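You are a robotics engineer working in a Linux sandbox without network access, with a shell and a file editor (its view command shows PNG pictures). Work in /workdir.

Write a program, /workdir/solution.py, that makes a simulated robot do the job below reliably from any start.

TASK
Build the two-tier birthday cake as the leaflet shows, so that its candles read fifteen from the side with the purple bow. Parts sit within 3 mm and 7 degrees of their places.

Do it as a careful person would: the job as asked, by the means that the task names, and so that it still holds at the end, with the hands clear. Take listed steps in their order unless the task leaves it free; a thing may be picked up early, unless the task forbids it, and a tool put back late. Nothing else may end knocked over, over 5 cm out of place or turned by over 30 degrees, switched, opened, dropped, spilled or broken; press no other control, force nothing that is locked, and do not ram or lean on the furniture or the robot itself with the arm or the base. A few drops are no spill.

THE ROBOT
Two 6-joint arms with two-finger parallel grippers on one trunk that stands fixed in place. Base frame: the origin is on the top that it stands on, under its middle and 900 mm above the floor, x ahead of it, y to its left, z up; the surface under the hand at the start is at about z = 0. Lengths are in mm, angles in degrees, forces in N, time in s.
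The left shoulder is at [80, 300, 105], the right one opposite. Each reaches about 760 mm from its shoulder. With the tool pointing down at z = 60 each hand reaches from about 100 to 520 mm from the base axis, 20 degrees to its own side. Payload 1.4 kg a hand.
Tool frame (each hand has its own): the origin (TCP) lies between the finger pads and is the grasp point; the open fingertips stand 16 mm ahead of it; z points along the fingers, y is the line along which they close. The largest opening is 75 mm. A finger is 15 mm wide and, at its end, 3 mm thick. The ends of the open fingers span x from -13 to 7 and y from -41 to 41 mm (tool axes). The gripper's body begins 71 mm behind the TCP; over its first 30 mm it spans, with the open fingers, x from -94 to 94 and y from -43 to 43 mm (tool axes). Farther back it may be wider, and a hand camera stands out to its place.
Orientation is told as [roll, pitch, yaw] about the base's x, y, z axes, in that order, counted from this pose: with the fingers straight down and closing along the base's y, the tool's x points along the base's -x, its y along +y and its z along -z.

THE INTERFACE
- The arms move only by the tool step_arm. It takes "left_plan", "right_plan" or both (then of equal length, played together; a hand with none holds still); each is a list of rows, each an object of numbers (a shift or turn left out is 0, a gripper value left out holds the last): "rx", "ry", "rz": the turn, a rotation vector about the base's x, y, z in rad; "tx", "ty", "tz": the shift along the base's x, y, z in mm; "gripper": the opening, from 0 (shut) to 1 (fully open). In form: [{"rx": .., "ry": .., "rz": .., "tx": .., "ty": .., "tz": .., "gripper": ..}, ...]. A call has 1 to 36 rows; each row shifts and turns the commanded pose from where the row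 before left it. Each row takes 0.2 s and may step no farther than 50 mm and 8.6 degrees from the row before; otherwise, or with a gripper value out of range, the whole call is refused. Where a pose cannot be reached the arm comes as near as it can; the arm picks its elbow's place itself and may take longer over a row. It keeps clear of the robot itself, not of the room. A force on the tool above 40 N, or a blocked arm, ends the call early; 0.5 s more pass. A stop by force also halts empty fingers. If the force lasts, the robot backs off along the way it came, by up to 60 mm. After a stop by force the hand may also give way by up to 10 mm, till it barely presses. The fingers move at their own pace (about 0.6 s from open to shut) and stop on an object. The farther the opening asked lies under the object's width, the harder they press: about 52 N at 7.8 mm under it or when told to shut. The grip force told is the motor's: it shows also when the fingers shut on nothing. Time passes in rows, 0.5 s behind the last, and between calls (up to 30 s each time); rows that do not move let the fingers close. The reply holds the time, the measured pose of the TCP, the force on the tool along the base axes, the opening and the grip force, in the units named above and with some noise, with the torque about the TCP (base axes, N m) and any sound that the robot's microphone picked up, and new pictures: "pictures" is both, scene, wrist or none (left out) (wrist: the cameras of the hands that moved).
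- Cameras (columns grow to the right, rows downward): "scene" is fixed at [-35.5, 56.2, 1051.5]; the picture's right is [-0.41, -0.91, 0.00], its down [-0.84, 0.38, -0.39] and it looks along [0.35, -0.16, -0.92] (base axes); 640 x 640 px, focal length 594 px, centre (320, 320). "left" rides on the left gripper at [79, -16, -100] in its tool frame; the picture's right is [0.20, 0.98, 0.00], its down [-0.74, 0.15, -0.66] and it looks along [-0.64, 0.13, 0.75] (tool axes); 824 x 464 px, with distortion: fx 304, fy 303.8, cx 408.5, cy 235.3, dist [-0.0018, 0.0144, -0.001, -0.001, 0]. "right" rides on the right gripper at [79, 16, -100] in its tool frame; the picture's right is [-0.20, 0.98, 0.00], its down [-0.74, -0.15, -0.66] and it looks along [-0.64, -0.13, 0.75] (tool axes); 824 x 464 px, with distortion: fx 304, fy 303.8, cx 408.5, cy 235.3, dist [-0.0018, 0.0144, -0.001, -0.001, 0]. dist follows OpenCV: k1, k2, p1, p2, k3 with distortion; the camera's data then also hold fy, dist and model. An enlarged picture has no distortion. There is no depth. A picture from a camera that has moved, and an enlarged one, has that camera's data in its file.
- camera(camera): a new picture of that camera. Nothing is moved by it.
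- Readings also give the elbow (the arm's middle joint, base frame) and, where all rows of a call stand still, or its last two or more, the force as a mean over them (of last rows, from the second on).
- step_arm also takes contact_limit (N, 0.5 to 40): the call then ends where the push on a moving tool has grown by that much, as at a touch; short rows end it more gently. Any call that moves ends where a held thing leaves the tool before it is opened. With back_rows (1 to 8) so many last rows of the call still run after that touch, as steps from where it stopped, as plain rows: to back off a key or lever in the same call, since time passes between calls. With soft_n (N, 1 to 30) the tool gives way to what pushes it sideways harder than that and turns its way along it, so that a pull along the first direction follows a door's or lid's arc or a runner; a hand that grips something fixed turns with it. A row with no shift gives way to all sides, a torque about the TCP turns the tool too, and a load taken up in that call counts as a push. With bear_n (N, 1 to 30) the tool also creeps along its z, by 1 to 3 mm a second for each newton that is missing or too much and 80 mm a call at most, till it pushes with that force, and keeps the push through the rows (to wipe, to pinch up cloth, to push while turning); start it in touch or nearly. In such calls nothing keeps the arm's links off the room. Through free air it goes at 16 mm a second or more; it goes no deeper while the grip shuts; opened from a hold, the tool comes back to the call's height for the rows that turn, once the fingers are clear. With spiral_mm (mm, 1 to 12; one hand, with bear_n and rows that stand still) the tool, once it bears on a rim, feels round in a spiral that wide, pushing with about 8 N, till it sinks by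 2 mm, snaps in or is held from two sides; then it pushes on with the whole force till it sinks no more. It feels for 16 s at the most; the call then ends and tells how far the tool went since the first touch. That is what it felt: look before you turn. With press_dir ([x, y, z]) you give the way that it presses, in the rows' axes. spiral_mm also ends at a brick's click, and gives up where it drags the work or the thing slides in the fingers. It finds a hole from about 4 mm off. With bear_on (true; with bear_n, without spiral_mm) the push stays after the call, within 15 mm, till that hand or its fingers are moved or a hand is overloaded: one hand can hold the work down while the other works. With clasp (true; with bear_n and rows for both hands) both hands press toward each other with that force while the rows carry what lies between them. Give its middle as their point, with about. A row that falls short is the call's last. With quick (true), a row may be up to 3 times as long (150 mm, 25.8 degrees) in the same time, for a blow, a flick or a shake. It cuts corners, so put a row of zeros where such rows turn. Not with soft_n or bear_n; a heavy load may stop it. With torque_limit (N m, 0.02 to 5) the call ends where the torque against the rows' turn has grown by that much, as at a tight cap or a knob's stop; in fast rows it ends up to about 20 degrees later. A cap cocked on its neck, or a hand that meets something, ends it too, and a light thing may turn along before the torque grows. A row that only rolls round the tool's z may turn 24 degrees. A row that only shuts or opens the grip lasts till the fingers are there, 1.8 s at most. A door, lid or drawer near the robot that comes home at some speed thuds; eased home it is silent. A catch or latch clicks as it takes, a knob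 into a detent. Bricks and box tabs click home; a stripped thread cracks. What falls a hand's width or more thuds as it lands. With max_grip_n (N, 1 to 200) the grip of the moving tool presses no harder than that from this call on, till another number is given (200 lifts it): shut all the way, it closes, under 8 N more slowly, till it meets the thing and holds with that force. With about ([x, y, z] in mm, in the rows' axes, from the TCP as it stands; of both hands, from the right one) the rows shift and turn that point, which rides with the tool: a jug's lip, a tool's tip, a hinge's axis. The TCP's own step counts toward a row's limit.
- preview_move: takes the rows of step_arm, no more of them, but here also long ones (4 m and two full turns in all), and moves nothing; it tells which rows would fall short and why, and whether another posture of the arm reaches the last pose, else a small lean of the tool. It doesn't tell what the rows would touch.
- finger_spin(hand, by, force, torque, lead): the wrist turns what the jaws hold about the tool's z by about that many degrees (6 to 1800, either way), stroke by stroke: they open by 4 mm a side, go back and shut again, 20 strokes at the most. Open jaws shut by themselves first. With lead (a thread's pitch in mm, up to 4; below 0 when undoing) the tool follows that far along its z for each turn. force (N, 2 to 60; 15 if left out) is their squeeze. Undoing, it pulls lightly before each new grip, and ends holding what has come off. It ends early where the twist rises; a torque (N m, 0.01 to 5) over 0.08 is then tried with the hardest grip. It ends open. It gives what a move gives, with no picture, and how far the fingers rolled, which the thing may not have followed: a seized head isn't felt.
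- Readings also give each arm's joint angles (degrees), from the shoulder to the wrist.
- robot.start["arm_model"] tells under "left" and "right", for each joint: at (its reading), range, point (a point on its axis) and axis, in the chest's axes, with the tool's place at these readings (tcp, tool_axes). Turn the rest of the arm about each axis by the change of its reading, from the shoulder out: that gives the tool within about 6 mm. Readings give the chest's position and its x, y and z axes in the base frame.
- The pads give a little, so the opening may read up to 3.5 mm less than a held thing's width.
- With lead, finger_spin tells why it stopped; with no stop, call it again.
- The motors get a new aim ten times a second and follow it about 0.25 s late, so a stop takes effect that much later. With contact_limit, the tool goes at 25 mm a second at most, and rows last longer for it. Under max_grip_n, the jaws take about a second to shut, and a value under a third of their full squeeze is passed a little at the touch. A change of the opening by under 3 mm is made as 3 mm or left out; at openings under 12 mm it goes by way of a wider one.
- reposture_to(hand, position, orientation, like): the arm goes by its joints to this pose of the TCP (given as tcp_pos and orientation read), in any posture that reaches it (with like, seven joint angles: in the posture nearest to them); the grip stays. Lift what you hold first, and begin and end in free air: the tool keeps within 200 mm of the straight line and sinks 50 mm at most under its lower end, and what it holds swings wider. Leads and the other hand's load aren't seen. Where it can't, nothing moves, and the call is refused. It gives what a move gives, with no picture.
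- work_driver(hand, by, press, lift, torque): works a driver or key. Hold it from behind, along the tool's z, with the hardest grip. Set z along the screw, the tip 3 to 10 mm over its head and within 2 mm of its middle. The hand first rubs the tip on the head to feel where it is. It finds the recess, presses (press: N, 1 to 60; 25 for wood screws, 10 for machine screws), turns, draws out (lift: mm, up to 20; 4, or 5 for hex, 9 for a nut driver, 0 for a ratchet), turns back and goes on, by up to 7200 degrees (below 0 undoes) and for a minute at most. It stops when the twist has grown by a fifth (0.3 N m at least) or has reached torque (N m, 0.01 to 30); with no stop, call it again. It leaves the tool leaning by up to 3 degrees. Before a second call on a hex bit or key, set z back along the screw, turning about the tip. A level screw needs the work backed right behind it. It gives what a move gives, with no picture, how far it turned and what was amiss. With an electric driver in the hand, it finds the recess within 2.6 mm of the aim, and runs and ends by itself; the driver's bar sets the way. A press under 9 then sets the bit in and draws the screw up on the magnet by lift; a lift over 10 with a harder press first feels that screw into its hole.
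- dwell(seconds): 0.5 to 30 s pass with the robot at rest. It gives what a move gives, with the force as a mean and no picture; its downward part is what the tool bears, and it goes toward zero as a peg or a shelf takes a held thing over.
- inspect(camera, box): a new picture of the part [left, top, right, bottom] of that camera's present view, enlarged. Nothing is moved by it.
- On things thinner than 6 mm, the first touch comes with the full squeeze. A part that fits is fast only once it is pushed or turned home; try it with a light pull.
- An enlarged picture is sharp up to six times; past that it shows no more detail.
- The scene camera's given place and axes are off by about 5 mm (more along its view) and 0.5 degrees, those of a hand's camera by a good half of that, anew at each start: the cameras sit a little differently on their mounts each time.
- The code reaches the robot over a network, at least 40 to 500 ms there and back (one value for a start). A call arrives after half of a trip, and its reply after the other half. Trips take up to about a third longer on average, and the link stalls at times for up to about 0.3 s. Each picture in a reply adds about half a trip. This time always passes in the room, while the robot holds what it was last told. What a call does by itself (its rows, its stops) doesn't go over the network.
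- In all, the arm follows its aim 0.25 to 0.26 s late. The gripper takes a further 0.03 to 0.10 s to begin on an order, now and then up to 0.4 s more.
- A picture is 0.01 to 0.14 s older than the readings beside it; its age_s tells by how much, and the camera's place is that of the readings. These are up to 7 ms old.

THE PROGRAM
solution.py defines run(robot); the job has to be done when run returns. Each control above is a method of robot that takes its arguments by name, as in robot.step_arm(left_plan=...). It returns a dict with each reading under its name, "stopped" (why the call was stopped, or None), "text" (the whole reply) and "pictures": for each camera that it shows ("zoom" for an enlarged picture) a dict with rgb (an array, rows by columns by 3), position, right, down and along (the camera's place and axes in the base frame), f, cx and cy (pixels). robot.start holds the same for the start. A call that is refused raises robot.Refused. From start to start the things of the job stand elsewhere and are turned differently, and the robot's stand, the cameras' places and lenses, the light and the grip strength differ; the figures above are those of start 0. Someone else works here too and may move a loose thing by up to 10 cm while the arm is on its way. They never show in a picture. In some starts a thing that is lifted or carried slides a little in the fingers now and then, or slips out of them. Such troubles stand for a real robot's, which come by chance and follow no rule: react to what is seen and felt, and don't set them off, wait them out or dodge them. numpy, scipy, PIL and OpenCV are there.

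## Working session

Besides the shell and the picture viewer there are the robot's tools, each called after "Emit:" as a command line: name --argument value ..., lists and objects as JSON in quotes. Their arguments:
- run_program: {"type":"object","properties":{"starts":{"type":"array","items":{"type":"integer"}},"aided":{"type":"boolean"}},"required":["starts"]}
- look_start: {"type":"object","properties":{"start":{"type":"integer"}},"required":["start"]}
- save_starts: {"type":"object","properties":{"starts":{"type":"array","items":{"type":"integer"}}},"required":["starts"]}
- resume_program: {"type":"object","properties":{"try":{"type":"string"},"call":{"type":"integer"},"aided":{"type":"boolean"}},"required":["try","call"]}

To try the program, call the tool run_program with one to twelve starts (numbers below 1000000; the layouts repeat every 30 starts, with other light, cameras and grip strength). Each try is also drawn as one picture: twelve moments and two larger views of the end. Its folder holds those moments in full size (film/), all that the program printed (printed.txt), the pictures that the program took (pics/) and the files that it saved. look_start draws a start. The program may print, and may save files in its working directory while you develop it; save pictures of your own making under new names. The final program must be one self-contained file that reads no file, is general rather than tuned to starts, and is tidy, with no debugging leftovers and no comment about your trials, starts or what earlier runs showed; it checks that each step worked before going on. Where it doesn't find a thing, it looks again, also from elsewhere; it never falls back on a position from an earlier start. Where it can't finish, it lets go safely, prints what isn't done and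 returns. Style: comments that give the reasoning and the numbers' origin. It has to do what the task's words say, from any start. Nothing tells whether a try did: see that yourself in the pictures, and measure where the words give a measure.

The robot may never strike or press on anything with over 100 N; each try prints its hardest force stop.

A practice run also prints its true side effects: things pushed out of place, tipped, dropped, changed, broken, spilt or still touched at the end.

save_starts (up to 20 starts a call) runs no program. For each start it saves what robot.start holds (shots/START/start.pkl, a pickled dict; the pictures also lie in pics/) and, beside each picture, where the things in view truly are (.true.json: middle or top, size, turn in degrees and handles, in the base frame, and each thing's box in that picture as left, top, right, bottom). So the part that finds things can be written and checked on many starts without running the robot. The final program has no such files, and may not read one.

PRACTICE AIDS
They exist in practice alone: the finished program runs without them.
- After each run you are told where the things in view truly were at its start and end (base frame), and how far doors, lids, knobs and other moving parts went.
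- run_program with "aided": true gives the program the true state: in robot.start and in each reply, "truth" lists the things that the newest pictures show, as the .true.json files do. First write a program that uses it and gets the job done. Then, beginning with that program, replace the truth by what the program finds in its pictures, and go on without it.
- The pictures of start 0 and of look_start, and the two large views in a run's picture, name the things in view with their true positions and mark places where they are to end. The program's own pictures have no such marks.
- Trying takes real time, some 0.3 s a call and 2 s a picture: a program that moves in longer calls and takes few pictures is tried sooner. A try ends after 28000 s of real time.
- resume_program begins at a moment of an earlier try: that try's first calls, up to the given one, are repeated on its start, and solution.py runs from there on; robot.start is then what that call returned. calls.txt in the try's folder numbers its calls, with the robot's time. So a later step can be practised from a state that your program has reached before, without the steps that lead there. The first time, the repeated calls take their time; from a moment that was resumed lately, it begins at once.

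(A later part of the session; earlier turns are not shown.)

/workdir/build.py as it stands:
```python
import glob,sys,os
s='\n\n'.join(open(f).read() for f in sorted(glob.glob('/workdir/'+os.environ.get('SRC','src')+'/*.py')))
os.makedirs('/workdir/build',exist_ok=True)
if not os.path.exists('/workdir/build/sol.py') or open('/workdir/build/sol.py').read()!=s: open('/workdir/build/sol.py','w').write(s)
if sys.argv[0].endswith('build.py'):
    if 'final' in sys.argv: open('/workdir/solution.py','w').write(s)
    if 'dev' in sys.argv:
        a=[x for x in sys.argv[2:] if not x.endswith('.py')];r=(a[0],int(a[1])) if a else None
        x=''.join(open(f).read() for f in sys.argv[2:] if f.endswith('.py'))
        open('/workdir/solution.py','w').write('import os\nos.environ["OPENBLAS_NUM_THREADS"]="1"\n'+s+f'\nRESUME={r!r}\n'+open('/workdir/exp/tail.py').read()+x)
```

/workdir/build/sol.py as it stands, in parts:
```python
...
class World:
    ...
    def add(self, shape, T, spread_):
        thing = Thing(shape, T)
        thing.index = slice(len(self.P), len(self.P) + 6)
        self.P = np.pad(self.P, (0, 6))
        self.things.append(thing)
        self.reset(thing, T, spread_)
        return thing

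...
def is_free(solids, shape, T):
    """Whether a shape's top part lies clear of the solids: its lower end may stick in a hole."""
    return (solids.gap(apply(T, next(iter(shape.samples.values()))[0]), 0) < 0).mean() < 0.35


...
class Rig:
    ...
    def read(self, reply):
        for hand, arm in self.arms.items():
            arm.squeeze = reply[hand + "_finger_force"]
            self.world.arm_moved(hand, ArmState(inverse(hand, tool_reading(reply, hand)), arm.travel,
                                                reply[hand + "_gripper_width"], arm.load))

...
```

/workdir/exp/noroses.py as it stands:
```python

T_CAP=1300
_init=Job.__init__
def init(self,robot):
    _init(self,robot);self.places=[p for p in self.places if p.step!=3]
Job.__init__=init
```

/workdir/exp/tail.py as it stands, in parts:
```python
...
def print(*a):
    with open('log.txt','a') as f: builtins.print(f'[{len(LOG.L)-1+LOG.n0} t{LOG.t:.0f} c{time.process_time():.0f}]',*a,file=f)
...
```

```bash
cd /workdir && cat src/f_move.py src/g_look.py
```

```text
# ---------------------------------------------------------------- moving

class Setback(Exception):
    """A step did not work. What follows is to look again and plan anew."""


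class Astray(Setback):
    """A thing is not where or how it was thought to be."""

    def __init__(self, thing, message):
        super().__init__(message)
        self.thing = thing


# Measured by comparing aims with readings: a joint yields by SAG for each N m that its motor does
# not expect, and stays put till its aim is ahead by FRICTION and 18 % of what its load would yield.
SAG = np.array([0.7, 0.7, 0.7, 1.8, 5.7, 5.7]) * DEG
FRICTION = np.array([0.35, 0.25, 0.28, 0.65, 0.6, 0.66]) * DEG
JOINT_SETS = [list(s) for n in (1, 2, 3, 6) for s in itertools.combinations(range(6), n)]


def tool_reading(reply, hand):
    R = Rotation.from_euler("xyz", reply[hand + "_orientation"], degrees=True).as_matrix()
    return pose(reply[hand + "_tcp_pos"], R @ TOOL_DOWN)


def steps_of(poses):
    """The shifts and turns, in the base's axes, that lead from each pose to the next."""
    turns = Rotation.from_matrix(poses[1:, :3, :3] @ poses[:-1, :3, :3].transpose(0, 2, 1)).as_rotvec()
    return np.hstack([np.diff(poses[:, :3, 3], axis=0), turns])


def rows_of(steps):
    return [dict(zip(("tx", "ty", "tz", "rx", "ry", "rz"), map(float, step))) for step in steps]


def rows_needed(steps):
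    """In rows of 47 mm and 8.2 degrees: a little under the interface's limits."""
    return np.maximum(np.linalg.norm(steps[:, :3], axis=1) / 47, np.linalg.norm(steps[:, 3:], axis=1) / (8.2 * DEG))


class Arm:
    """One arm: it turns wanted joint readings into rows, and makes up for the joints' friction."""

    def __init__(self, rig, hand):
        self.rig, self.hand, self.aim = rig, hand, tool_reading(rig.robot.start, hand)
        self.lead, self.travel, self.bias, self.squeeze = np.zeros(6), np.zeros(6), np.zeros(6), 0.0

    @property
    def load(self):
        return sum(MASS[t.shape] for t in self.rig.world.things if t.hand == self.hand)

    @property
    def state(self):
        return self.rig.world.arms[self.hand]

    @property
    def tool(self):
        return self.rig.world.tool(self.hand)

    def send(self, steps, width=None, **options):
        for first in range(0, len(steps), 36):
            rows = rows_of(steps[first:first + 36])
            if width is not None:
                rows[0]["gripper"] = float(np.clip(width / 75, 0, 1))
            reply = self.rig.robot.step_arm(**{self.hand + "_plan": rows}, **options)
            self.rig.read(reply)
            if reply["stopped"] or "out of reach" in reply["text"]:
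                self.take_bearings(reply)
                raise Setback(f"the {self.hand} arm stopped: {reply['stopped'] or 'out of reach'}")

    def take_bearings(self, reply):
        """After a stop the aim is the measured pose. After a shortfall it has to be made so."""
        self.aim, self.lead, self.bias = tool_reading(reply, self.hand), np.zeros(6), np.zeros(6)
        if not reply["stopped"]:
            self.rig.world.shunned[self.hand].append(self.state.q)
            with contextlib.suppress(self.rig.robot.Refused):
                self.rig.read(self.rig.robot.reposture_to(
                    hand=self.hand, position=reply[self.hand + "_tcp_pos"], orientation=reply[self.hand + "_orientation"],
                    like=reply[self.hand + "_joint angles"]))

    def follow(self, path, width=None, rest=1):
        """Goes through readings, a row for each, with each joint's aim ahead by its friction."""
        aims, before = [], self.state.q
        for q in path:
            self.lead = np.clip(self.lead + (q - before) / (0.1 * DEG), -1, 1)
            self.travel = np.clip(self.travel + (q - before) / (0.5 * DEG), -1, 1)
            weight = weight_torques(q, self.load)
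            friction = FRICTION + 0.18 * SAG * np.abs(weight) + self.bias
            aim = q + friction * self.lead - SAG * (weight - 0.96 * weight_torques(q, 0))
            aims.append(np.clip(aim, JOINT_MIN + DEG, JOINT_MAX - DEG))
            before = q
        poses = np.concatenate([self.aim[None], forward(self.hand, np.array(aims))])
        steps = steps_of(poses)
        parts = np.maximum(np.ceil(rows_needed(steps)), 1).astype(int)
        self.aim = poses[-1]
        self.send(np.vstack([np.repeat(steps / parts[:, None], parts, axis=0), np.zeros((rest, 6))]), width)

    def path_along(self, legs, pace=1.0):
        """A route's readings row by row, easing into and out of each leg so that no corner is cut."""
        path = []
        for leg in legs:
            count = max(1.5 * rows_needed(steps_of(forward(self.hand, leg))).max() * (len(leg) - 1),
                        np.abs(leg[-1] - leg[0]).max() / (8 * DEG))
            u = np.linspace(0, 1, int(count / pace) + 3)[1:]
            at = (u - 0.5 * np.sin(2 * np.pi * u) / (2 * np.pi)) * (len(leg) - 1)
            path.append(np.array([np.interp(at, range(len(leg)), joint) for joint in leg.T]).T)
        return np.vstack(path)

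    def first_barred(self, path):
        """Asks the robot, which has its own idea of how near an arm may come to the rest of it.

        Gives the first posture that it would not reach, or None.
        """
        path = path[np.linspace(0, len(path) - 1, min(len(path), 36)).astype(int)]
        rows = rows_of(steps_of(np.concatenate([self.aim[None], forward(self.hand, path)])))
        try:
            short = re.search(r"fall short: row (\d+)", self.rig.robot.preview_move(**{self.hand + "_plan": rows})["text"])
        except self.rig.robot.Refused:
            return None
        return path[int(short[1]) - 1] if short else None

    def readings_for(self, tool):
        """The readings at a nearby pose of the tool, with the play that the way there takes up."""
        world, q = self.rig.world, self.state.q
        for _ in range(2):
            q = world.readings_for(self.hand, tool, self.load,
                                   np.clip(self.travel + (q - self.state.q) / (0.5 * DEG), -1, 1), 1)
        return q

    def slide(self, goal, width=None, step=9.0):
        """Takes the tool straight to a pose, `step` mm a row; the other arm makes way if need be."""
        start = self.tool
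        twist = to_twist(inv(start) @ goal)
        count = int(max(np.linalg.norm(twist[:3]), 200 * np.linalg.norm(twist[3:])) / step) + 1
        path = self.readings_for(start @ from_twist(np.linspace(0, 1, count + 1)[1:, None] * twist))
        if joint_room(path).min() < min(joint_room(self.state.q), 0) - DEG:
            raise Setback(f"the {self.hand} arm would pass a joint's limit")
        if self.first_barred(path) is not None:
            self.rig.make_way(OTHER[self.hand])
        self.follow(path, width)

    def shift_joints(self, change):
        """Moves some joints a little. The others are eased off their friction, so that they stay."""
        wanted, moved = self.state.q + change, change != 0
        self.lead = np.where(moved, np.sign(change), 0.3 * self.lead)
        self.follow([wanted])
        return (wanted - self.state.q) * np.sign(change)

    def effects(self, point):
        """6 x 6: how each joint shifts a point of the tool and turns the tool, in the base's axes."""
        return joint_twists(self.hand, self.rig.world.true_joints(self.hand, self.state), pose(apply(self.tool, point[None])[0]))

    def settle(self, goal, point, weights, within, tries):
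        """Corrects the tool's pose till the weighted miss of a point on it is `within` of its goal.

        A joint that is moved lands some 0.2 degrees off, so the fewest that will do are moved.
        """
        for left in range(tries, -1, -1):
            miss = weights @ steps_of(np.array([self.tool @ pose(point), goal @ pose(point)]))[0]
            if np.linalg.norm(miss) < within or not left:
                return np.linalg.norm(miss)
            J, changes = weights @ self.effects(point), np.zeros((len(JOINT_SETS), 6))
            least, most = np.minimum(JOINT_MIN + 2 * DEG - self.state.q, 0), np.maximum(JOINT_MAX - 2 * DEG - self.state.q, 0)
            for change, joints in zip(changes, JOINT_SETS):
                change[joints] = np.linalg.solve(J[:, joints].T @ J[:, joints] + 100 * np.eye(len(joints)), J[:, joints].T @ miss)
            changes = np.clip(changes, least, most)
            expected = ((changes @ J.T - miss) ** 2).sum(1) + (0.12 * DEG) ** 2 * (changes != 0) @ (J ** 2).sum(0)
            short = self.shift_joints(changes[expected.argmin()])
            self.bias = np.clip(self.bias + 0.5 * short, -0.4 * DEG, 0.5 * DEG)

    def poke(self, goal, tip, lever, within):
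        """Takes a held part's tip 6 mm past its goal at a hole's mouth, from 4 mm above.

        Only the shoulder makes that stroke, so that the other joints' friction keeps the aim
        true; its arc is allowed for. lever: how far from the tip a turn's error tells.
        """
        arc = self.effects(tip)[:3, 1]
        weights = np.diag([1, 1, 0.3, lever, lever, lever])
        weights[:2, 2] = -arc[:2] / arc[2]
        self.settle(shifted(goal, 4 * arc / arc[2]), tip, weights, within, 8)
        above = apply(self.tool, tip[None])[0, 2] - apply(goal, tip[None])[0, 2]
        self.shift_joints(np.eye(6)[1] * -(above + 6) / arc[2])

    def open_to(self, width):
        self.send(np.zeros((2, 6)), width)

    def shut(self, gently):
        """Grips. The small cake needs 4.5 N on its dowel, which is then 10 mm thick, and is dented from 7 N on.

        The limit on the force is passed at the touch, so the fingers come from close by, slowly, and
        are sent no farther than the cake bears. They then hold with two thirds of the last limit.
        """
        if not gently:
            return self.send(np.zeros((6, 6)), 0, max_grip_n=25)
        self.open_to(15.5)
        for width, limit in ((8.5, 5), (None, 9.5)):
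            # The cake gives in a jerk, which the robot may take for its leaving the fingers.
            with contextlib.suppress(Setback):
                self.send(np.zeros((2, 6)), width, max_grip_n=limit)
            self.rig.read(self.rig.robot.dwell(seconds=2.5))

    def holds(self):
        return self.state.width > 0.8 and self.squeeze > 1.5


class Rig:
    """Both arms with their cameras, and the filter that they feed."""

    def __init__(self, robot):
        self.robot, self.arms = robot, {}
        self.world = World({hand: ArmState(inverse(hand, tool_reading(robot.start, hand)), np.zeros(6),
                                           robot.start[hand + "_gripper_width"]) for hand in HANDS})
        self.arms = {hand: Arm(self, hand) for hand in HANDS}
        self.views = [View(hand, robot.start["pictures"][hand], self.world.arms) for hand in HANDS]

    def read(self, reply):
        for hand, arm in self.arms.items():
            arm.squeeze = reply[hand + "_finger_force"]
            self.world.arm_moved(hand, ArmState(inverse(hand, tool_reading(reply, hand)), arm.travel,
                                                reply[hand + "_gripper_width"], arm.load))

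    def picture(self, hand):
        # A row that stands still lets the arm come to rest, and gives readings along with the picture.
        reply = self.robot.step_arm(**{hand + "_plan": [{"tx": 0}]}, pictures="wrist")
        self.read(reply)
        self.views = self.views[-35:] + [View(hand, reply["pictures"][hand], self.world.arms)]
        return self.views[-1]

    def space(self, hand, extra=()):
        other = OTHER[hand]
        return Space(self.world, hand, others=[self.world.arm_solids(other, self.world.arms[other]), *extra])

    def go(self, hand, q, width=None, extra=(), ask=True):
        """Takes an arm to readings q by a clear route. With `ask`, the other arm makes way if need be."""
        arm = self.arms[hand]
        level = any(t.hand == hand and t.shape is SMALL_CAKE for t in self.world.things)
        wide, alone = max(arm.state.width, width or 0), Space(self.world, hand, others=list(extra))
        start = np.clip(arm.state.q, USEFUL_MIN + 2.5 * DEG, JOINT_MAX - 2.5 * DEG)
        for attempt in range(4):
            if ask and (attempt or self.space(hand, extra).gap(q[None], wide)[0] < alone.gap(q[None], wide, MARGIN)[0] - 2):
                self.make_way(OTHER[hand], [*extra, self.world.arm_solids(hand, ArmState(q, 0, wide))], extra)
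            space = self.space(hand, extra)
            legs = (level_route(space, wide, *self.world.chain_at(hand, np.array([start, q]), space.load)[0]) if level
                    else route(space, wide, start, q))
            if legs is not None:
                path = arm.path_along(legs, 0.5 if level else 1)
                if (barred := arm.first_barred(path)) is None:
                    arm.bias = np.zeros(6)
                    return arm.follow(path, width)
                self.world.shunned[hand].append(barred)
            elif attempt or not ask:
                break
        self.world.shunned[hand] += [q] * ask
        raise Setback(f"no clear route for the {hand} arm")

    def make_way(self, hand, clear_of=(), extra=()):
        """Parks an empty hand, farther out if the first place is too near to these solids."""
        state = self.world.arms[hand]
        park = PARKS[hand][Space(self.world, hand, others=list(clear_of)).gap(PARKS[hand], state.width, 50).argmax()]
        if not any(t.hand == hand for t in self.world.things) and np.abs(state.q - park).max() > 5 * DEG:
            self.go(hand, park, extra=extra, ask=False)

    def stand_back(self):
        """Parks both hands. One may be in the other's way, so each has two goes."""
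        for hand in HANDS * 2:
            with contextlib.suppress(Setback):
                self.make_way(hand)
# ---------------------------------------------------------------- looking

# Postures (degrees) that show the table from many sides and with all joints well turned, so that
# the arms' errors can be told apart. They and the ways between them keep the hand above the
# height of the cakes, and away from the far side, where tall things stand.
SURVEY = {
    "right": [(26, -2, 106, 78, -65, 22), (43, 8, 80, 74, -19, 98), (14, -31, 110, 75, -52, 100), (-5, -48, 120, 78, -48, 61),
              (34, -37, 99, 76, 26, -49), (-9, -42, 79, 72, 39, -110), (-48, -5, 77, 72, -3, -109), (-10, -16, 83, 79, 54, -56)],
    "left": [(-33, -46, 122, 79, 73, -42), (-34, -39, 82, 80, 56, -96), (-10, -13, 92, 81, 31, -88), (-16, -14, 67, 60, 5, -106),
             (21, 14, 48, 77, 5, -111), (-38, 14, 65, 79, -14, 6), (-40, -6, 61, 78, -32, 71), (-21, -20, 53, 68, 20, 110),
             (-10, 8, 74, 80, -46, 94), (13, 1, 91, 75, -42, 100), (3, -26, 91, 79, -59, 55)]}
PARTS = [*CANDLES.values(), *2 * list(ROSES.values()), *4 * [PILLAR], CROWN]
UNSEEN = Solids.of(box((150, 760), (-700, 700), (0, 112)))      # where parts may stand that are not yet found
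FITS, FITS_WELL = 0.55, 0.68      # shares of an outline found: true poses reach the first, wrong ones seldom the second
ASTRAY = 135         # how far from its last place a part is sought first: it may have been moved by 100 mm


def rate(thing, fits):
    """How well a thing fits in some views, at best as well as its worst colour; and the colours seen."""
    found = {colour: max(lines.found.get(colour, -1) for _, lines in fits) for colour in thing.shape.samples if fits}
    found = {colour: share for colour, share in found.items() if share >= 0}
    return (min(np.mean([lines.share for _, lines in fits]), *found.values()) if found else 0), set(found)


class Lookout:
    """Takes the pictures that keep the world's model true."""

    def __init__(self, rig):
        self.rig, self.world = rig, rig.world
        self.cake, self.ghosts = None, []

    def look(self, hand, *things):
        """Takes a picture and learns from it. Gives the share of each thing's outline found; nan if out of sight."""
        view = self.rig.picture(hand)
        for landmark in [self.cake, *self.world.named(*BOARDS.values())]:
            if landmark not in things:
                self.world.measure(view, landmark, need=0.65)
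        fits = [self.world.measure(view, thing, need=FITS) for thing in things]
        return [np.nan if lines is None else lines.share for lines in fits]

    def view_from(self, hand, points, seen_from=(), extra=(), without=(), **options):
        """Moves a hand's camera to where it sees the points; tells whether it got there."""
        if any(t.hand == hand for t in self.world.things):
            return False
        other = self.world.arm_solids(OTHER[hand], self.world.arms[OTHER[hand]])
        blockers = Solids.join(self.world.solids(without) + [other] + [s for s in extra if s is not UNSEEN])
        for q in viewpoint(self.rig.space(hand, extra), points, seen_from, blockers=blockers, **options)[:3]:
            with contextlib.suppress(Setback):
                self.rig.go(hand, q, 10, extra, ask=False)
                return True
        return False

    def survey(self):
        """Finds the big things and the arms' errors, then the bow and the parts."""
        def visit(hand, q, width=2):
            arm = self.rig.arms[hand]
            # A posture that is not quite reached gives as good a view.
            with contextlib.suppress(Setback):
                arm.follow(arm.path_along([np.linspace(arm.state.q, q, 60)]), width)

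        for hand in HANDS:
            # The fingers stay open on the way up: a part may be standing between them.
            visit(hand, HOME, None)
            self.rig.picture(hand)
            visit(hand, PARKS[hand][0])
        for attempt in range(2):
            for hand, postures in SURVEY.items():
                visit(hand, HOME)
                # A second round raises the shoulder, which gives other views and only more clearance.
                for q in np.array(postures) * DEG - np.array([0, 8, 0, 0, 0, 0]) * DEG * attempt:
                    visit(hand, q)
                    self.rig.picture(hand)
                visit(hand, HOME)
                visit(hand, PARKS[hand][0])
            self.cake = find_landmarks(self.world, self.rig.views)
            if self.cake:
                break
        else:
            raise Setback("the large cake is not to be seen")
        find_bottle(self.world, self.rig.views)
        find_small_cake(self.world, self.rig.views, (100, -620, 0), (520, 200, 24))
        self.find_bow()
        self.cover((110, -620), (400, -100), 3)
        self.cover((150, -50), (690, 500), 3)
        self.find_missing(*TABLE)

    def cover(self, low, high, most, distance=(260, 400)):
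        """Takes pictures of those places in a box that fewer than four views show, `most` at most."""
        points = np.stack(np.meshgrid(np.arange(low[0], high[0], 25), np.arange(low[1], high[1], 25), 24.0), -1).reshape(-1, 3)
        points[np.linalg.norm(points[:, :2] - self.cake.T[:2, 3], axis=1) < 100, 2] += BIG_TOP - 10
        points = points[Solids.join(self.world.solids() + [ROOM]).gap(points, 0) > 8]
        near = np.linalg.norm(points[:, None] - points, axis=-1) < 130
        eyes, seen, lack = [], [], np.full(len(points), 4.0)

        def count(view):
            camera = self.world.camera(view)
            eyes.append(camera[:3, 3])
            seen.append(view.shows(view.pixels(apply(inv(camera), points))) & ~self.world.blockers(view).hide(eyes[-1], points))
            np.maximum(lack - seen[-1], 0, out=lack)

        for view in self.rig.views:
            count(view)
        for _ in range(most):
            if (near @ lack ** 2).max(initial=0) < 30:
                return
            which = near[(near @ lack ** 2).argmax()] & (lack > 0)
            before = [eye for eye, shown in zip(eyes, seen) if shown[which].mean() > 0.5]
            for hand in HANDS[::1 if points[which, 1].mean() > -60 else -1]:
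                self.rig.make_way(OTHER[hand], extra=[UNSEEN])
                if self.view_from(hand, points[which], before, [UNSEEN], distance=distance, rise=(35, 80)):
                    self.look(hand)
                    count(self.rig.views[-1])
                    which &= ~seen[-1]
                    break
            # What stays hidden must not use up all the pictures.
            lack[which] = np.maximum(lack[which] - 1, 0)

    def find_bow(self):
        """Turns the large cake's frame so that its x axis points at the bow."""
        for attempt in range(7):
            shares, seen = bow_shares(self.world, self.rig.views, self.cake)
            open_ = (shares > 0.05) | (seen < 0.6)
            if shares.max() > 0.4 or open_.sum() == 1:
                side = shares.argmax() if shares.max() > 0.4 else open_.argmax()
                self.world.reset(self.cake, self.cake.T @ pose(R=rot(2, side * np.pi / 2)), (0.7, 0.7, 0.2, 0.1, 0.1, 0.4))
                return
            # Of the sides that may have it, the one nearest to the robot is the easiest to see.
            sides = [self.cake.T @ pose(R=rot(2, k * np.pi / 2)) for k in np.flatnonzero(open_ | ~open_.any())]
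            side = sorted(sides, key=lambda T: T[0, 0])[attempt // 2 % len(sides)]
            hand = "left" if side[1, 0] > -0.5 else "right"
            if self.view_from(hand, apply(side, BOW * (1.03, 1.03, 1)), extra=[UNSEEN], facing=side[:3, 0], rise=(30, 65)):
                self.look(hand)
        raise Setback("the bow is not to be seen")

    def find_missing(self, low, high):
        """Looks in the present views for all parts that the model lacks, within a box."""
        known = list(self.world.things)
        if not self.world.named(SMALL_CAKE):
            find_small_cake(self.world, self.rig.views, (*low[:2], 0), (*high[:2], 24 if high[2] < 120 else 144))
        wanted = [shape for shape in dict.fromkeys(PARTS) for _ in range(PARTS.count(shape) - len(self.world.named(shape)))]
        likely = np.array([t.T[:3, :3] for t in self.world.named(BOARDS["right"], SMALL_CAKE)] or [np.eye(3)])
        if wanted:
            find_parts(self.world, self.rig.views, wanted, low, high, likely, self.ghosts)
        return [thing for thing in self.world.things if thing not in known]

    def look_round(self, things, count, measure=True, **options):
        """Takes pictures of things from several sides, with both hands if they get there. Gives the shares."""
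        points = np.vstack([apply(self.world.where(t), t.shape.skin[:max(40 // len(things), 8)]) for t in things])
        near, far = HANDS[::1 if points[:, 1].mean() > -60 else -1]
        eyes, shares = [], []
        for hand in (near, near, far, far, near, near):
            if len(eyes) < count:
                with contextlib.suppress(Setback):
                    self.rig.make_way(OTHER[hand])
                if self.view_from(hand, points, eyes, without=things, **options):
                    shares.append(self.look(hand, *things * measure))
                    eyes.append(self.world.camera(self.rig.views[-1])[:3, 3])
        return shares

    def seek(self, thing):
        """Forgets where a part was, and looks for it: right there, then round there, then everywhere."""
        middle = (self.world.where(thing) @ thing.shape.middle)[:3, 3]
        self.rig.stand_back()
        self.rig.views = []
        self.look_round([thing], 4, False, rise=(25, 65))
        found = [thing]
        for reach in (40, ASTRAY):
            low, high = np.maximum(middle - reach, TABLE[0]), np.minimum(middle + reach, TABLE[1])
            low[2], high[2] = TABLE[0][2], 280 if np.linalg.norm(middle[:2] - self.cake.T[:2, 3]) < 150 else TABLE[1][2]
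            if reach == ASTRAY:
                self.cover(low, high, 6, (190, 320))
            for part in found:
                self.world.remove(part)
            found = self.find_missing(low, high)
            for part in found:
                part.sought = True
            if any(part.shape is thing.shape and part.score > SURE for part in found):
                return
        if not any(part.shape is thing.shape for part in found):
            self.ghosts.append(middle)
            self.seek_everywhere()

    def seek_everywhere(self):
        self.rig.stand_back()
        self.rig.views = []
        self.cover(*TABLE, 22)
        self.find_missing(TABLE[0], (*TABLE[1][:2], 112))

    def gauge(self, thing, hands, spread_, *bases, wide=True):
        """Measures how a held part sits in the fingers, with these hands' cameras.

        Gives the colours that were made out; none if the part was not. wide: it may have swung far.
        """
        world, views = self.world, []
        if not self.rig.arms[thing.hand].holds():
            raise Setback(f"the {thing.shape.name} has slipped out")
        for hand in hands:
            self.look(hand, *bases)
            views.append(self.rig.views[-1])
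        if thing.shape is SMALL_CAKE:
            # The whole cake narrows by as much as its 12 mm dowel does between the fingers.
            thing.looks = SMALL_CAKE.squeezed(thing.T[1, :3], min(world.arms[thing.hand].width / 12 + 0.02, 1))
        world.loosen(thing, spread_)
        fits = [(view, lines) for view in views for lines in [world.fit(view, thing)] if lines is not None]
        if wide and rate(thing, fits)[0] < FITS_WELL:
            fits = self.refind(thing, views, fits)
        share, colours = rate(thing, fits)
        if share < FITS:
            return set()
        for view, lines in fits:
            world.measure(view, thing, lines.T, FITS)
        return colours

    def refind(self, thing, views, fits):
        """Tries other poses for a held part, and moves it to one that fits clearly better. Gives the fits.

        It may have slid, or swung about the line along which the fingers close; a rose's round
        head may have rolled any way.
        """
        world, held, doubt = self.world, thing.T, self.world.P[thing.index].copy()
        poses = [pose(R=rot(1, swing * DEG)) @ held for swing in (0, 20, -20, 45, -45, 70, -70)]
        if thing.shape in ROSES.values():
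            head = pose((0, 0, STATIONS[thing.shape][0][0]))
            poses += list(held @ head @ pose(R=frame(spread(60), (0.36, 0.48, 0.8))) @ inv(head))
        best, colours = (max(rate(thing, fits)[0], FITS), None, fits), set(thing.shape.samples)
        for T in poses:
            world.reset(thing, T, (3.5, 9))
            others = line_up(world, views, thing)[1]
            share, seen = rate(thing, others)
            # A pose that hides what would tell against it is no evidence.
            share -= 0.03 if T is poses[0] else 0.15 if seen >= colours else 1
            best = max(best, (share, thing.T, others), key=lambda option: option[0])
        if best[1] is None:
            thing.T, world.P[thing.index], world.P[:, thing.index] = held, doubt, doubt.T
        else:
            world.reset(thing, best[1], (2, 5))
        return best[2]
```

```bash
cd /workdir && cat > tmp/names.py <<'EOF'
import ast,sys,builtins,symtable
src=open(sys.argv[1]).read()
t=ast.parse(src)
top=symtable.symtable(src,'x','exec')
defined={s.get_name() for s in top.get_symbols() if s.is_assigned() or s.is_imported() or s.is_namespace()}
used=set()
def walk(tb):
    for s in tb.get_symbols():
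        if s.is_global() and s.is_referenced():
            used.add(s.get_name())
            if s.get_name() not in defined and not hasattr(builtins,s.get_name()): print('undefined',s.get_name(),'in',tb.get_name())
        if tb.get_type()=='function' and s.is_local() and not s.is_referenced() and not s.get_name().startswith(('_','.')) and s.get_name()!='self':
            if not any(s.get_name() in [x.get_name() for x in c.get_symbols() if x.is_free()] for c in tb.get_children()): print('unused local',s.get_name(),'in',tb.get_name())
    for c in tb.get_children(): walk(c)
walk(top)
used|={s.get_name() for s in top.get_symbols() if s.is_referenced()}
print('unused globals',sorted(defined-used))
# attributes used but never defined anywhere
attrs={n.attr for n in ast.walk(t) if isinstance(n,ast.Attribute) and isinstance(n.ctx,ast.Load)}
defs={n.attr for n in ast.walk(t) if isinstance(n,ast.Attribute) and isinstance(n.ctx,ast.Store)}|{n.name for n in ast.walk(t) if isinstance(n,(ast.FunctionDef,ast.ClassDef))}
import numpy as np,cv2,scipy.ndimage,itertools,collections,contextlib,re,functools
from scipy.spatial.transform import Rotation
known=set()
for o in (np,np.ndarray,np.linalg,cv2,scipy.ndimage,itertools,collections,contextlib,re,Rotation,list,dict,set,str,functools,np.random,np.random.Generator): known|=set(dir(o))
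print('unknown attrs',sorted(attrs-defs-known))
meths={n.name for c in ast.walk(t) if isinstance(c,ast.ClassDef) for n in c.body if isinstance(n,ast.FunctionDef)}
print('unused methods',sorted(m for m in meths-attrs if not m.startswith('__')))
print('unused attrs',sorted({n.attr for n in ast.walk(t) if isinstance(n,ast.Attribute) and isinstance(n.ctx,ast.Store)}-attrs))
EOF
python3 build.py && python3 tmp/names.py build/sol.py; python3 build.py dev exp/noroses.py; cat src/e_take.py
```

```text
unused local key in genexpr
unused local key in genexpr
unused local M in squeezed
unused local colour in lathe
unused local x in lathe
unused local y in lathe
unused local rough in lathe
unused local step in border
unused local width in gripper_solids
unused local k in genexpr
unused local shapes in named
unused local without in solids
unused local arms in solids
unused local plank in find_landmarks
unused local votes in colour_merit
unused local turns in tries_with
unused local tested in find_parts
unused local tree in grow
unused local spins in present
unused local other in crowding
unused local width in crowding
unused local world in ways_on
unused local seat in ways_on
unused local light in plan_pick
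unused local turned in plan_pick
unused local then in plan_pick
unused local at in path_along
unused local known in find_missing
unused local step in open_places
unused globals ['FINGER', 'RAIL_HOLES', '_', 'csgraph', 'run', 'x', 'y']
unknown attrs ['Refused', 'dwell', 'equations', 'preview_move', 'reposture_to', 'start', 'step_arm', 'vertices']
unused methods []
unused attrs ['edges', 'surprise']
# ---------------------------------------------------------------- grips

MASS = {SMALL_CAKE: 0.46, PILLAR: 0.02, CROWN: 0.03, **dict.fromkeys([*ROSES.values(), *CANDLES.values()], 0.01)}
# How deep a part sinks into its seat.
SINKS = {SMALL_CAKE: SMALL_PEG, PILLAR: 32, CROWN: 40,
         **dict.fromkeys(ROSES.values(), 24), **dict.fromkeys(CANDLES.values(), CANDLE_PEG)}
ALL_ROUND = np.arange(0, 360, 10)
# Where a shape is gripped: height on its axis, width there, turns about the axis, and a cost.
STATIONS = {
    PILLAR: [(89, 24, ALL_ROUND, 0), (68, 18, ALL_ROUND, 0), (56, 18, ALL_ROUND, 0.2), (16, 14, ALL_ROUND, 1)],
    SMALL_CAKE: [(85, 12, ALL_ROUND, 0)],
    CROWN: [(52, 31, ALL_ROUND, 0.5), (62, 36, ALL_ROUND, 1), (24, 19.2, ALL_ROUND, 0), (10, 19.2, ALL_ROUND, 0.5)],
    **dict.fromkeys(ROSES.values(), [(35, 30, ALL_ROUND, 0), (10, 5.1, ALL_ROUND, 1)]),
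    CANDLES["candle 1"]: [(z, 12, (90, 270), cost) for z, cost in ((30, 0.5), (42, 0), (55, 0.3))]
    + [(37, 9.4, (0, 180), 1.5), (8, 3.6, (90, 270), 2)],
    CANDLES["candle 5"]: [(z, 12, (90, 270), cost) for z, cost in ((27, 0.5), (42, 0), (57, 0.3))]
    + [(32, 27, (0, 180), 1.5), (8, 3.6, (90, 270), 2)]}
SPARE = 14           # by so much the fingers open wider than the part: twice the hand's error, on each side
LET_GO = 7           # and by so much to let go of it
BACK = 35            # the straight way in and out: the fingertips' 16 mm and the widest part's half
HANDOVER_COST = 4.0  # about that of a grip with 2 mm of room: a hand-over is one more thing that may fail


class Grips:
    """All ways to grip a shape. T[kind, spin] are the tool's poses in the shape's frame.

    Only a round shape has more than one spin: it may be put down at another than it was taken.
    """

    def __init__(self, T, width, cost):
        self.T, self.width, self.cost = np.array(T), np.array(width, float), np.array(cost, float)

    @staticmethod
    @functools.cache
    def of(shape, bold=False):
        """bold: a rose's head is nearly a ball, so the fingers may also close on it askew."""
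        rows = []
        for (height, width, spins, cost), lean, back, skew in itertools.product(
                STATIONS[shape], range(-170, 181, 10), (2, 10), (0, -20, 20, -40, 40, -60, 60)):
            if skew and not (bold and shape in ROSES.values() and width > 10 and back > 2 and 30 <= abs(lean) <= 150):
                continue
            turn = rot(2, np.array(spins) * DEG) @ rot(1, lean * DEG) @ TOOL_DOWN @ rot(2, skew * DEG)
            T = pose((0, 0, height), turn) @ pose((1.5, 0, -back))
            # The fingers must shut on this station first, and pass the rest of the shape on their way in.
            shut = shape.solids.gap(*hand_spheres("left", T[0], width)).min()
            way_in = T[0] @ pose(np.outer(range(0, -BACK, -7), UP))
            if shut > -0.8 and shape.solids.gap(*hand_spheres("left", way_in, width + SPARE)).min() > 3:
                # The small cake hangs safest where its dowel lies along the fingers.
                cost += back / 16 + abs(skew) / 20 + (lean / 25) ** 2 * (shape is SMALL_CAKE)
                rows += [(T, width, cost)] if shape.round else [(t[None], width, cost) for t in T]
        return Grips(*zip(*rows))

    @classmethod
    def present(cls, thing, width):
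        """The grip that a part is held with. The holes' play lets it go in leaning by 3 degrees."""
        spins = rot(2, ALL_ROUND * DEG if thing.shape.round else np.zeros(1))
        leans = [np.eye(3)] + [rot(2, a) @ rot(0, 3 * DEG) @ rot(2, -a) for a in np.arange(0, 360, 60) * DEG]
        return cls([pose(R=lean @ spins) @ inv(thing.T) for lean in leans], [width] * 7, [0] + [1] * 6)


def tightness(gap):
    """The cost of a gap: nothing at 12 mm, 4 at 2 mm and 10 where it grazes."""
    return np.where(gap > GRAZE, 4 * ((12 - np.clip(gap, GRAZE, 12)) / 10) ** 3, np.inf)


def stance_cost(space, tool, width, spare, rises):
    """The cost of tool poses (..., 4, 4) that are entered along the fingers and left upward, or the reverse."""
    shape, tool = tool.shape[:-2], tool.reshape(-1, 4, 4)
    width, alive, cost = np.broadcast_to(width, shape).ravel(), np.arange(len(tool)), np.full(len(tool), np.inf)
    gap, room = np.full(len(tool), 12.0), np.full(len(tool), 14 * DEG)
    for back, rise in [(0, 0), (BACK, 0), (BACK / 2, 0)] + [(0, rise) for rise in rises]:
        q = space.joints(shifted(tool[alive] @ pose((0, 0, -back)), rise * UP))
        gap[alive] = np.minimum(gap[alive], space.gap(q, width[alive] + spare * (rise == 0), 12))
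        room[alive] = np.minimum(room[alive], joint_room(q))
        alive = alive[gap[alive] > GRAZE]
    cost[alive] = (tightness(gap) + 5 * (1 - room / (14 * DEG)) ** 2)[alive]
    return cost.reshape(shape)


def lift_height(shape, T):
    """How far a part is lifted straight up: a standing one may stick in a hole as deep as its peg."""
    return 18 + SINKS[shape] * (T[2, 2] > 0.9)


def pick_costs(world, hand, thing, grips, T, without=()):
    """The cost of each grip for lifting a part from pose T, or for laying it there."""
    space, rise = Space(world, hand, [thing, *without], []), lift_height(thing.shape, T)
    return stance_cost(space, T @ grips.T, grips.width[:, None], SPARE, (rise / 2, rise)) + grips.cost[:, None]


def place_costs(world, hand, shape, grips, seat, extra=()):
    """The cost of each grip for lowering a part into its seat."""
    space = Space(world, hand, [t for t in world.things if t.hand], list(extra))
    space.load, tool, depth = MASS[shape], seat @ grips.T, SINKS[shape]
    # A push along the fingers is steadiest, and the camera sees the peg best from the side.
    eye = unit(apply(tool, CAMERA[hand][None, :3, 3])[..., 0, :] - seat[:3, 3])
    return (stance_cost(space, tool, grips.width[:, None], LET_GO, (depth / 2 + 4, depth + 18))
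            + 1.2 * (1 + tool[..., 2, 2]) + np.abs(eye[..., 2]) ** 4 + grips.cost[:, None])


def crowding(hand, tools, widths, other, width, spare):
    """The cost of a hand's grips on a part that the other hand has with the grip `other`."""
    solids = Solids.join([gripper_solids(OTHER[hand], width + wider).at(other @ pose((0, 0, -back)))
                          for wider, back in ((0, 0), (spare, 0), (spare, 20))])
    gap = np.full(tools.shape[:2], 14.0)
    for back in (0, 15, 30):
        alive = np.nonzero(gap > 2)
        spheres = hand_spheres(hand, tools[alive] @ pose((0, 0, -back)), widths[alive[0]])
        gap[alive] = np.minimum(gap[alive], solids.gap(*spheres, 14).min(-1))
    # Both arms' errors add up here, so the gap counts as 2 mm less.
    return tightness(np.where(gap > 2, gap - 2, -np.inf))


def ways_on(world, shape, grips, seat):
    """Yields the cost of getting a part to its seat, for each hand and each kind of grip.

    At first without a hand-over, then with one more allowed each time.
    """
    costs = {hand: place_costs(world, hand, shape, grips, seat).min(1) for hand in HANDS}
    yield costs
    for _ in range(0 if shape is SMALL_CAKE else 3):
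        before, costs = costs, dict(costs)
        for hand in HANDS:
            left = before[OTHER[hand]].copy()
            for _ in range(10):
                k = left.argmin()
                if left[k] == np.inf:
                    break
                shared = crowding(hand, grips.T, grips.width + LET_GO, grips.T[k, 0], grips.width[k], SPARE).min(1)
                costs[hand] = np.minimum(costs[hand], left[k] + HANDOVER_COST + shared + grips.cost)
                # Grips much like this one would tell nothing new.
                left[np.linalg.norm(apply(grips.T[:, 0], [(0, 0, 0), (0, 0, -40), (0, 30, 0)])
                                    - apply(grips.T[k, 0], [(0, 0, 0), (0, 0, -40), (0, 30, 0)]), axis=-1).max(1) < 19] = np.inf
        yield costs


class Plan:
    """The next thing to do with a part: which hand is to grip it how, and where it is to be then."""

    def __init__(self, cost=np.inf, thing=None, hand=None, grip=None, width=None, at=None):
        self.cost, self.thing, self.hand, self.grip, self.width, self.at = cost, thing, hand, grip, width, at


def cheapest(plans):
    return min(plans, key=lambda plan: plan.cost, default=Plan())


def best_grip(thing, hand, grips, costs, at=None):
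    kind, spin = np.unravel_index(costs.argmin(), costs.shape)
    return Plan(costs[kind, spin], thing, hand, grips.T[kind, spin], grips.width[kind], at)


def plan_pick(world, things, seat, bold=False):
    """The best part and grip to begin the way to a seat with.

    bold: with grips askew too, and nudging other loose parts that lie in the fingers' way.
    """
    shape, best = things[0].shape, Plan()
    grips = Grips.of(shape, bold)
    picks = {(thing, hand): pick_costs(world, hand, thing, grips, thing.T) for thing in things for hand in HANDS}
    if bold:
        light = [t for t in world.things if t.shape in MASS and t.shape is not SMALL_CAKE and t.T[2, 3] < BIG_TOP / 2]
        picks = {(thing, hand): np.minimum(costs, pick_costs(world, hand, thing, grips, thing.T, light) + 8)
                 for (thing, hand), costs in picks.items()}
    least = min(costs.min() for costs in picks.values())
    for count, onward in enumerate(ways_on(world, shape, grips, seat)):
        best = cheapest(best_grip(thing, hand, grips, costs + onward[hand][:, None]) for (thing, hand), costs in picks.items())
        if best.cost <= least + min(costs.min() for costs in onward.values()) + (count + 1) * (HANDOVER_COST + 1):
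            break
    if shape is not SMALL_CAKE:
        return best
    # The small cake is too heavy to hand over, but it fits its stand at each quarter turn.
    for quarters in (1, 2, 3):
        turned = things[0].T @ pose(R=rot(2, quarters * np.pi / 2))
        there = {hand: pick_costs(world, hand, things[0], grips, turned) for hand in HANDS}
        then = HANDOVER_COST + min((there[hand] + onward[hand][:, None]).min() for hand in HANDS)
        best = cheapest([best] + [best_grip(things[0], hand, grips, picks[things[0], hand] + there[hand] + then, turned)
                                  for hand in HANDS])
    return best


def plan_meeting(world, thing, grips, onward):
    """Where the hands best meet, and how the other one takes the part, given its costs from there on."""
    giver, taker, rng, best = thing.hand, OTHER[thing.hand], world.rng, Plan()
    given, width = inv(thing.T), world.arms[giver].width + 2
    kinds = np.flatnonzero(np.isfinite(onward))
    costs = (crowding(taker, grips.T[kinds], grips.width[kinds] + SPARE, given, width, LET_GO)
             + onward[kinds, None] + HANDOVER_COST)
    # The hands meet over the table's middle, in one of many random poses that suit both arms.
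    spaces = {hand: Space(world, hand, [thing], []) for hand in HANDS}
    meetings = pose(rng.uniform((180, -260, 110), (430, 260, 380), (6000, 3)), Rotation.random(6000, random_state=rng).as_matrix())
    q = spaces[giver].joints(meetings @ given)
    meetings = meetings[(joint_room(q) > 8 * DEG) & (Space(world, giver, others=[]).gap(q, width) > MARGIN)]
    for k in np.argsort((costs + rng.uniform(0, 0.7, costs.shape)).ravel())[:60]:
        kind, spin = kinds[k // costs.shape[1]], k % costs.shape[1]
        cost, grip, wide = costs.ravel()[k], grips.T[kind, spin], grips.width[kind]
        if cost >= best.cost:
            continue
        at = meetings[joint_room(spaces[taker].joints(meetings @ grip)) > 8 * DEG][:40]
        extra = (stance_cost(spaces[giver], at @ given, width, LET_GO, ()) + at[:, 2, 3] / 300
                 + stance_cost(spaces[taker], at @ grip, wide, SPARE, ()))
        for i in np.argsort(extra)[:3]:
            if cost + extra[i] < best.cost:
                arm = world.arm_solids(giver, ArmState(spaces[giver].joints(at[i] @ given), 0, width))
                if Space(world, taker, [thing], [arm]).gap(spaces[taker].joints(at[i, None] @ grip), wide)[0] > 1:
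                    best = Plan(cost + extra[i], thing, taker, grip, wide, at[i])
    return best


def plan_held(world, thing, seat):
    """What to do with a held part: the grip as it is to stand on the seat, or a hand-over."""
    held, grips = Grips.present(thing, world.arms[thing.hand].width + 2), Grips.of(thing.shape)
    best = best_grip(thing, thing.hand, held, place_costs(world, thing.hand, thing.shape, held, seat))
    if thing.shape is not SMALL_CAKE and best.cost > 2 * HANDOVER_COST:
        for count, onward in enumerate(ways_on(world, thing.shape, grips, seat)):
            best = cheapest([best, plan_meeting(world, thing, grips, onward[OTHER[thing.hand]])])
            if best.cost < (count + 4) * HANDOVER_COST:
                break
    return best


def resting_place(world, thing):
    """A pose just above a free spot of the table, at which the hand can let a part go; or None."""
    hand, rng, count = thing.hand, world.rng, 600
    turns = rot(2, rng.uniform(0, 2 * np.pi, count)) @ rot(1, rng.uniform(0, 1.2, count)) @ rot(2, rng.uniform(0, 2 * np.pi, count))
    T = pose(rng.uniform((200, -450, 0), (500, 450, 0), (count, 3)), turns @ TOOL_DOWN @ thing.T[:3, :3])
    T[:, 2, 3] = 3 - apply(T, thing.shape.corners)[..., 2].min(1)
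    space, middle = Space(world, hand, [thing], []), (T @ thing.shape.middle)[:, :3, 3]
    cost = (stance_cost(space, T @ inv(thing.T), world.arms[hand].width, SPARE, (20, 40)) + middle[:, 2] / 5
            + tightness(space.solids.gap(middle, thing.shape.radius + 10)))
    return T[cost.argmin()] if cost.min() < np.inf else None
```

Emit:
run_program --starts '[30,35]' --aided true

```text
start 30: the program ran to its end; ended at 1409 s after 631 calls; force stops 0; side effects: cake top tier broken; picture: runs/026_start30/film.png
truly, at the start (base frame, mm): large pink cake middle [272.0, -93.0, 40.0], turned -89.0 degrees; white cake pillar middle [551.0, 284.0, 57.0], turned -131.0 degrees; white cake pillar middle [569.0, 174.0, 47.0], turned -32.0 degrees; white cake pillar middle [561.0, 84.0, 18.0], turned -80.0 degrees; white cake pillar middle [329.0, 113.0, 57.0], turned -135.0 degrees; red rose pick middle [416.0, 313.0, 21.0], turned -92.0 degrees; red rose pick middle [426.0, 209.0, 21.0], turned 84.0 degrees; yellow rose pick middle [492.0, 58.0, 11.0], turned 77.0 degrees; yellow rose pick middle [438.0, -5.0, 11.0], turned 163.0 degrees; small pink cake middle [335.0, -387.0, 73.0], turned -91.0 degrees; purple one candle middle [191.0, -321.0, 44.0], turned -91.0 degrees; purple five candle middle [190.0, -396.0, 44.0], turned -91.0 degrees; gold crown topper middle [114.0, -428.0, 14.0], turned -47.0 degrees; water bottle cap middle [382.0, 362.0, 7.0], turned -90.0 degrees; dark trimmings board middle [418.0, 205.0, 22.0], turned -90.0 degrees; leaflet middle [548.0, -170.0, 133.0], turned -90.0 degrees
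truly, at the end (base frame, mm): large pink cake middle [272.0, -93.0, 40.0], turned -89.0 degrees; white cake pillar middle [304.0, -61.0, 95.0], turned 170.0 degrees; white cake pillar middle [305.0, -125.0, 95.0], turned -70.0 degrees; white cake pillar middle [240.0, -62.0, 95.0], turned -83.0 degrees; white cake pillar middle [241.0, -126.0, 95.0], turned -74.0 degrees; red rose pick middle [416.0, 313.0, 21.0], turned -92.0 degrees; yellow rose pick middle [492.0, 58.0, 11.0], turned 77.0 degrees; yellow rose pick middle [438.0, -5.0, 11.0], turned 163.0 degrees; small pink cake middle [308.0, -385.0, 73.0], turned -96.0 degrees; purple one candle middle [191.0, -321.0, 44.0], turned -91.0 degrees; purple five candle middle [190.0, -396.0, 44.0], turned -91.0 degrees; gold crown topper middle [114.0, -428.0, 14.0], turned -47.0 degrees; dark tier board middle [290.0, -407.0, 15.0], turned -91.0 degrees; purple mug middle [621.0, -581.0, 46.0], turned -1.0 degrees; dark trimmings board middle [418.0, 205.0, 22.0], turned -90.0 degrees
n.py", line 2551, in run
    done = job.build()
  File "solution.py", line 2530, in build
    self.fill(places)
    ~~~~~~~~~^^^^^^^^
  File "solution.py", line 2647, in fill
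    if LOG.t>T_CAP: raise TimeoutError('time cap')
                    ^^^^^^^^^^^^^^^^^^^^^^^^^^^^^^
TimeoutError: time cap

 | setbacks 3

start 35: the program ran to its end; ended at 1408 s after 698 calls; force stops 0; side effects: cake candle five is still touched; picture: runs/026_start35/film.png
truly, at the start (base frame, mm): large pink cake middle [293.0, -148.0, 40.0], turned -171.0 degrees; white cake pillar middle [536.0, 62.0, 57.0], turned 28.0 degrees; white cake pillar middle [521.0, 260.0, 57.0], turned 57.0 degrees; white cake pillar middle [558.0, 155.0, 20.0], turned -75.0 degrees; white cake pillar middle [409.0, 189.0, 33.0], turned -93.0 degrees; red rose pick middle [315.0, 292.0, 17.0], turned -162.0 degrees; small pink cake middle [325.0, -463.0, 73.0], turned -95.0 degrees; purple one candle middle [186.0, -386.0, 44.0], turned -95.0 degrees; purple five candle middle [180.0, -460.0, 44.0], turned -95.0 degrees; gold crown topper middle [303.0, -581.0, 45.0], turned 60.0 degrees; water bottle cap middle [382.0, 312.0, 7.0], turned -90.0 degrees; leaflet middle [547.0, -210.0, 133.0], turned -89.0 degrees; dark trimmings board middle [418.0, 155.0, 22.0], turned -90.0 degrees; dark tier board middle [279.0, -479.0, 15.0], turned -95.0 degrees; water bottle middle [678.0, 204.0, 106.0], turned -98.0 degrees; wooden cone board middle [468.0, -445.0, -170.0], turned -90.0 degrees
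truly, at the end (base frame, mm): large pink cake middle [295.0, -148.0, 40.0], turned -171.0 degrees; white cake pillar middle [331.0, -175.0, 95.0], turned 131.0 degrees; white cake pillar middle [321.0, -112.0, 95.0], turned 82.0 degrees; white cake pillar middle [259.0, -121.0, 95.0], turned 85.0 degrees; white cake pillar middle [269.0, -185.0, 95.0], turned -161.0 degrees; red rose pick middle [315.0, 292.0, 17.0], turned -162.0 degrees; yellow rose pick middle [262.0, 41.0, 22.0], turned 24.0 degrees; yellow rose pick middle [199.0, 197.0, 15.0], turned -11.0 degrees; small pink cake middle [295.0, -150.0, 185.0], turned -171.0 degrees; purple one candle middle [186.0, -386.0, 44.0], turned -95.0 degrees; purple five candle middle [270.0, -124.0, 245.0], turned -173.0 degrees; gold crown topper middle [295.0, -150.0, 231.0], turned 174.0 degrees; leaflet middle [547.0, -210.0, 133.0], turned -89.0 degrees; dark trimmings board middle [418.0, 155.0, 22.0], turned -90.0 degrees; dark tier board middle [279.0, -479.0, 15.0], turned -95.0 degrees
n.py", line 2551, in run
    done = job.build()
  File "solution.py", line 2530, in build
    self.fill(places)
    ~~~~~~~~~^^^^^^^^
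  File "solution.py", line 2647, in fill
    if LOG.t>T_CAP: raise TimeoutError('time cap')
                    ^^^^^^^^^^^^^^^^^^^^^^^^^^^^^^
TimeoutError: time cap

 | setbacks 3
```

```bash
cd /workdir && grep -v "  see" runs/026_start30/log.txt | cut -c1-170 | awk '/plan_pick small/{f=1} f' | head -90
```

```text
[263 t495 c75] plan_pick small cake right cost 3.6 w12 z86 lean 30 at None from [ 335. -387.   23.] tilt 1 (1s)
[279 t523 c76] shut (9.4, 33.3) (0s)
[281 t524 c76] SETBACK the right arm stopped: stopped in row 1 (right hand): the held thing left the tool; the commanded pose is now the measured one
[281 t524 c76] the right arm stopped: stopped in row 1 (right hand): the held thing left the tool; the commanded pose is now the measured one
[282 t525 c76] SETBACK the right arm stopped: stopped in row 3 (right hand): the held thing left the tool; the commanded pose is now the measured one
[282 t525 c76] checkpoint 282
[282 t525 c76] plan_held small cake right cost 0.5 w11 z85 lean 31 at None (0s)
[287 t536 c76] change_side True (0s)
[287 t536 c76] SETBACK the small cake has slipped out
[287 t536 c76] the small cake has slipped out
[306 t582 c77] find_missing [] (0s)
[331 t644 c79] find_missing [] (0s)
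[424 t883 c85] find_missing [] (2s)
[424 t883 c85] seek small cake (9s)
[424 t883 c85] checkpoint 424
[528 t1154 c91] find_missing [] (2s)
[528 t1154 c91] checkpoint 528
[631 t1409 c98] find_missing [('small cake', 1.0, [305, -381, 74], 2)] (2s)
[631 t1409 c98] Traceback (most recent call last):
  File "solution.py", line 2661, in run
    else: _run(LOG)
          ~~~~^^^^^
  File "solution.py", line 2551, in run
    done = job.build()
  File "solution.py", line 2530, in build
    self.fill(places)
    ~~~~~~~~~^^^^^^^^
  File "solution.py", line 2647, in fill
    if LOG.t>T_CAP: raise TimeoutError('time cap')
                    ^^^^^^^^^^^^^^^^^^^^^^^^^^^^^^
TimeoutError: time cap
```

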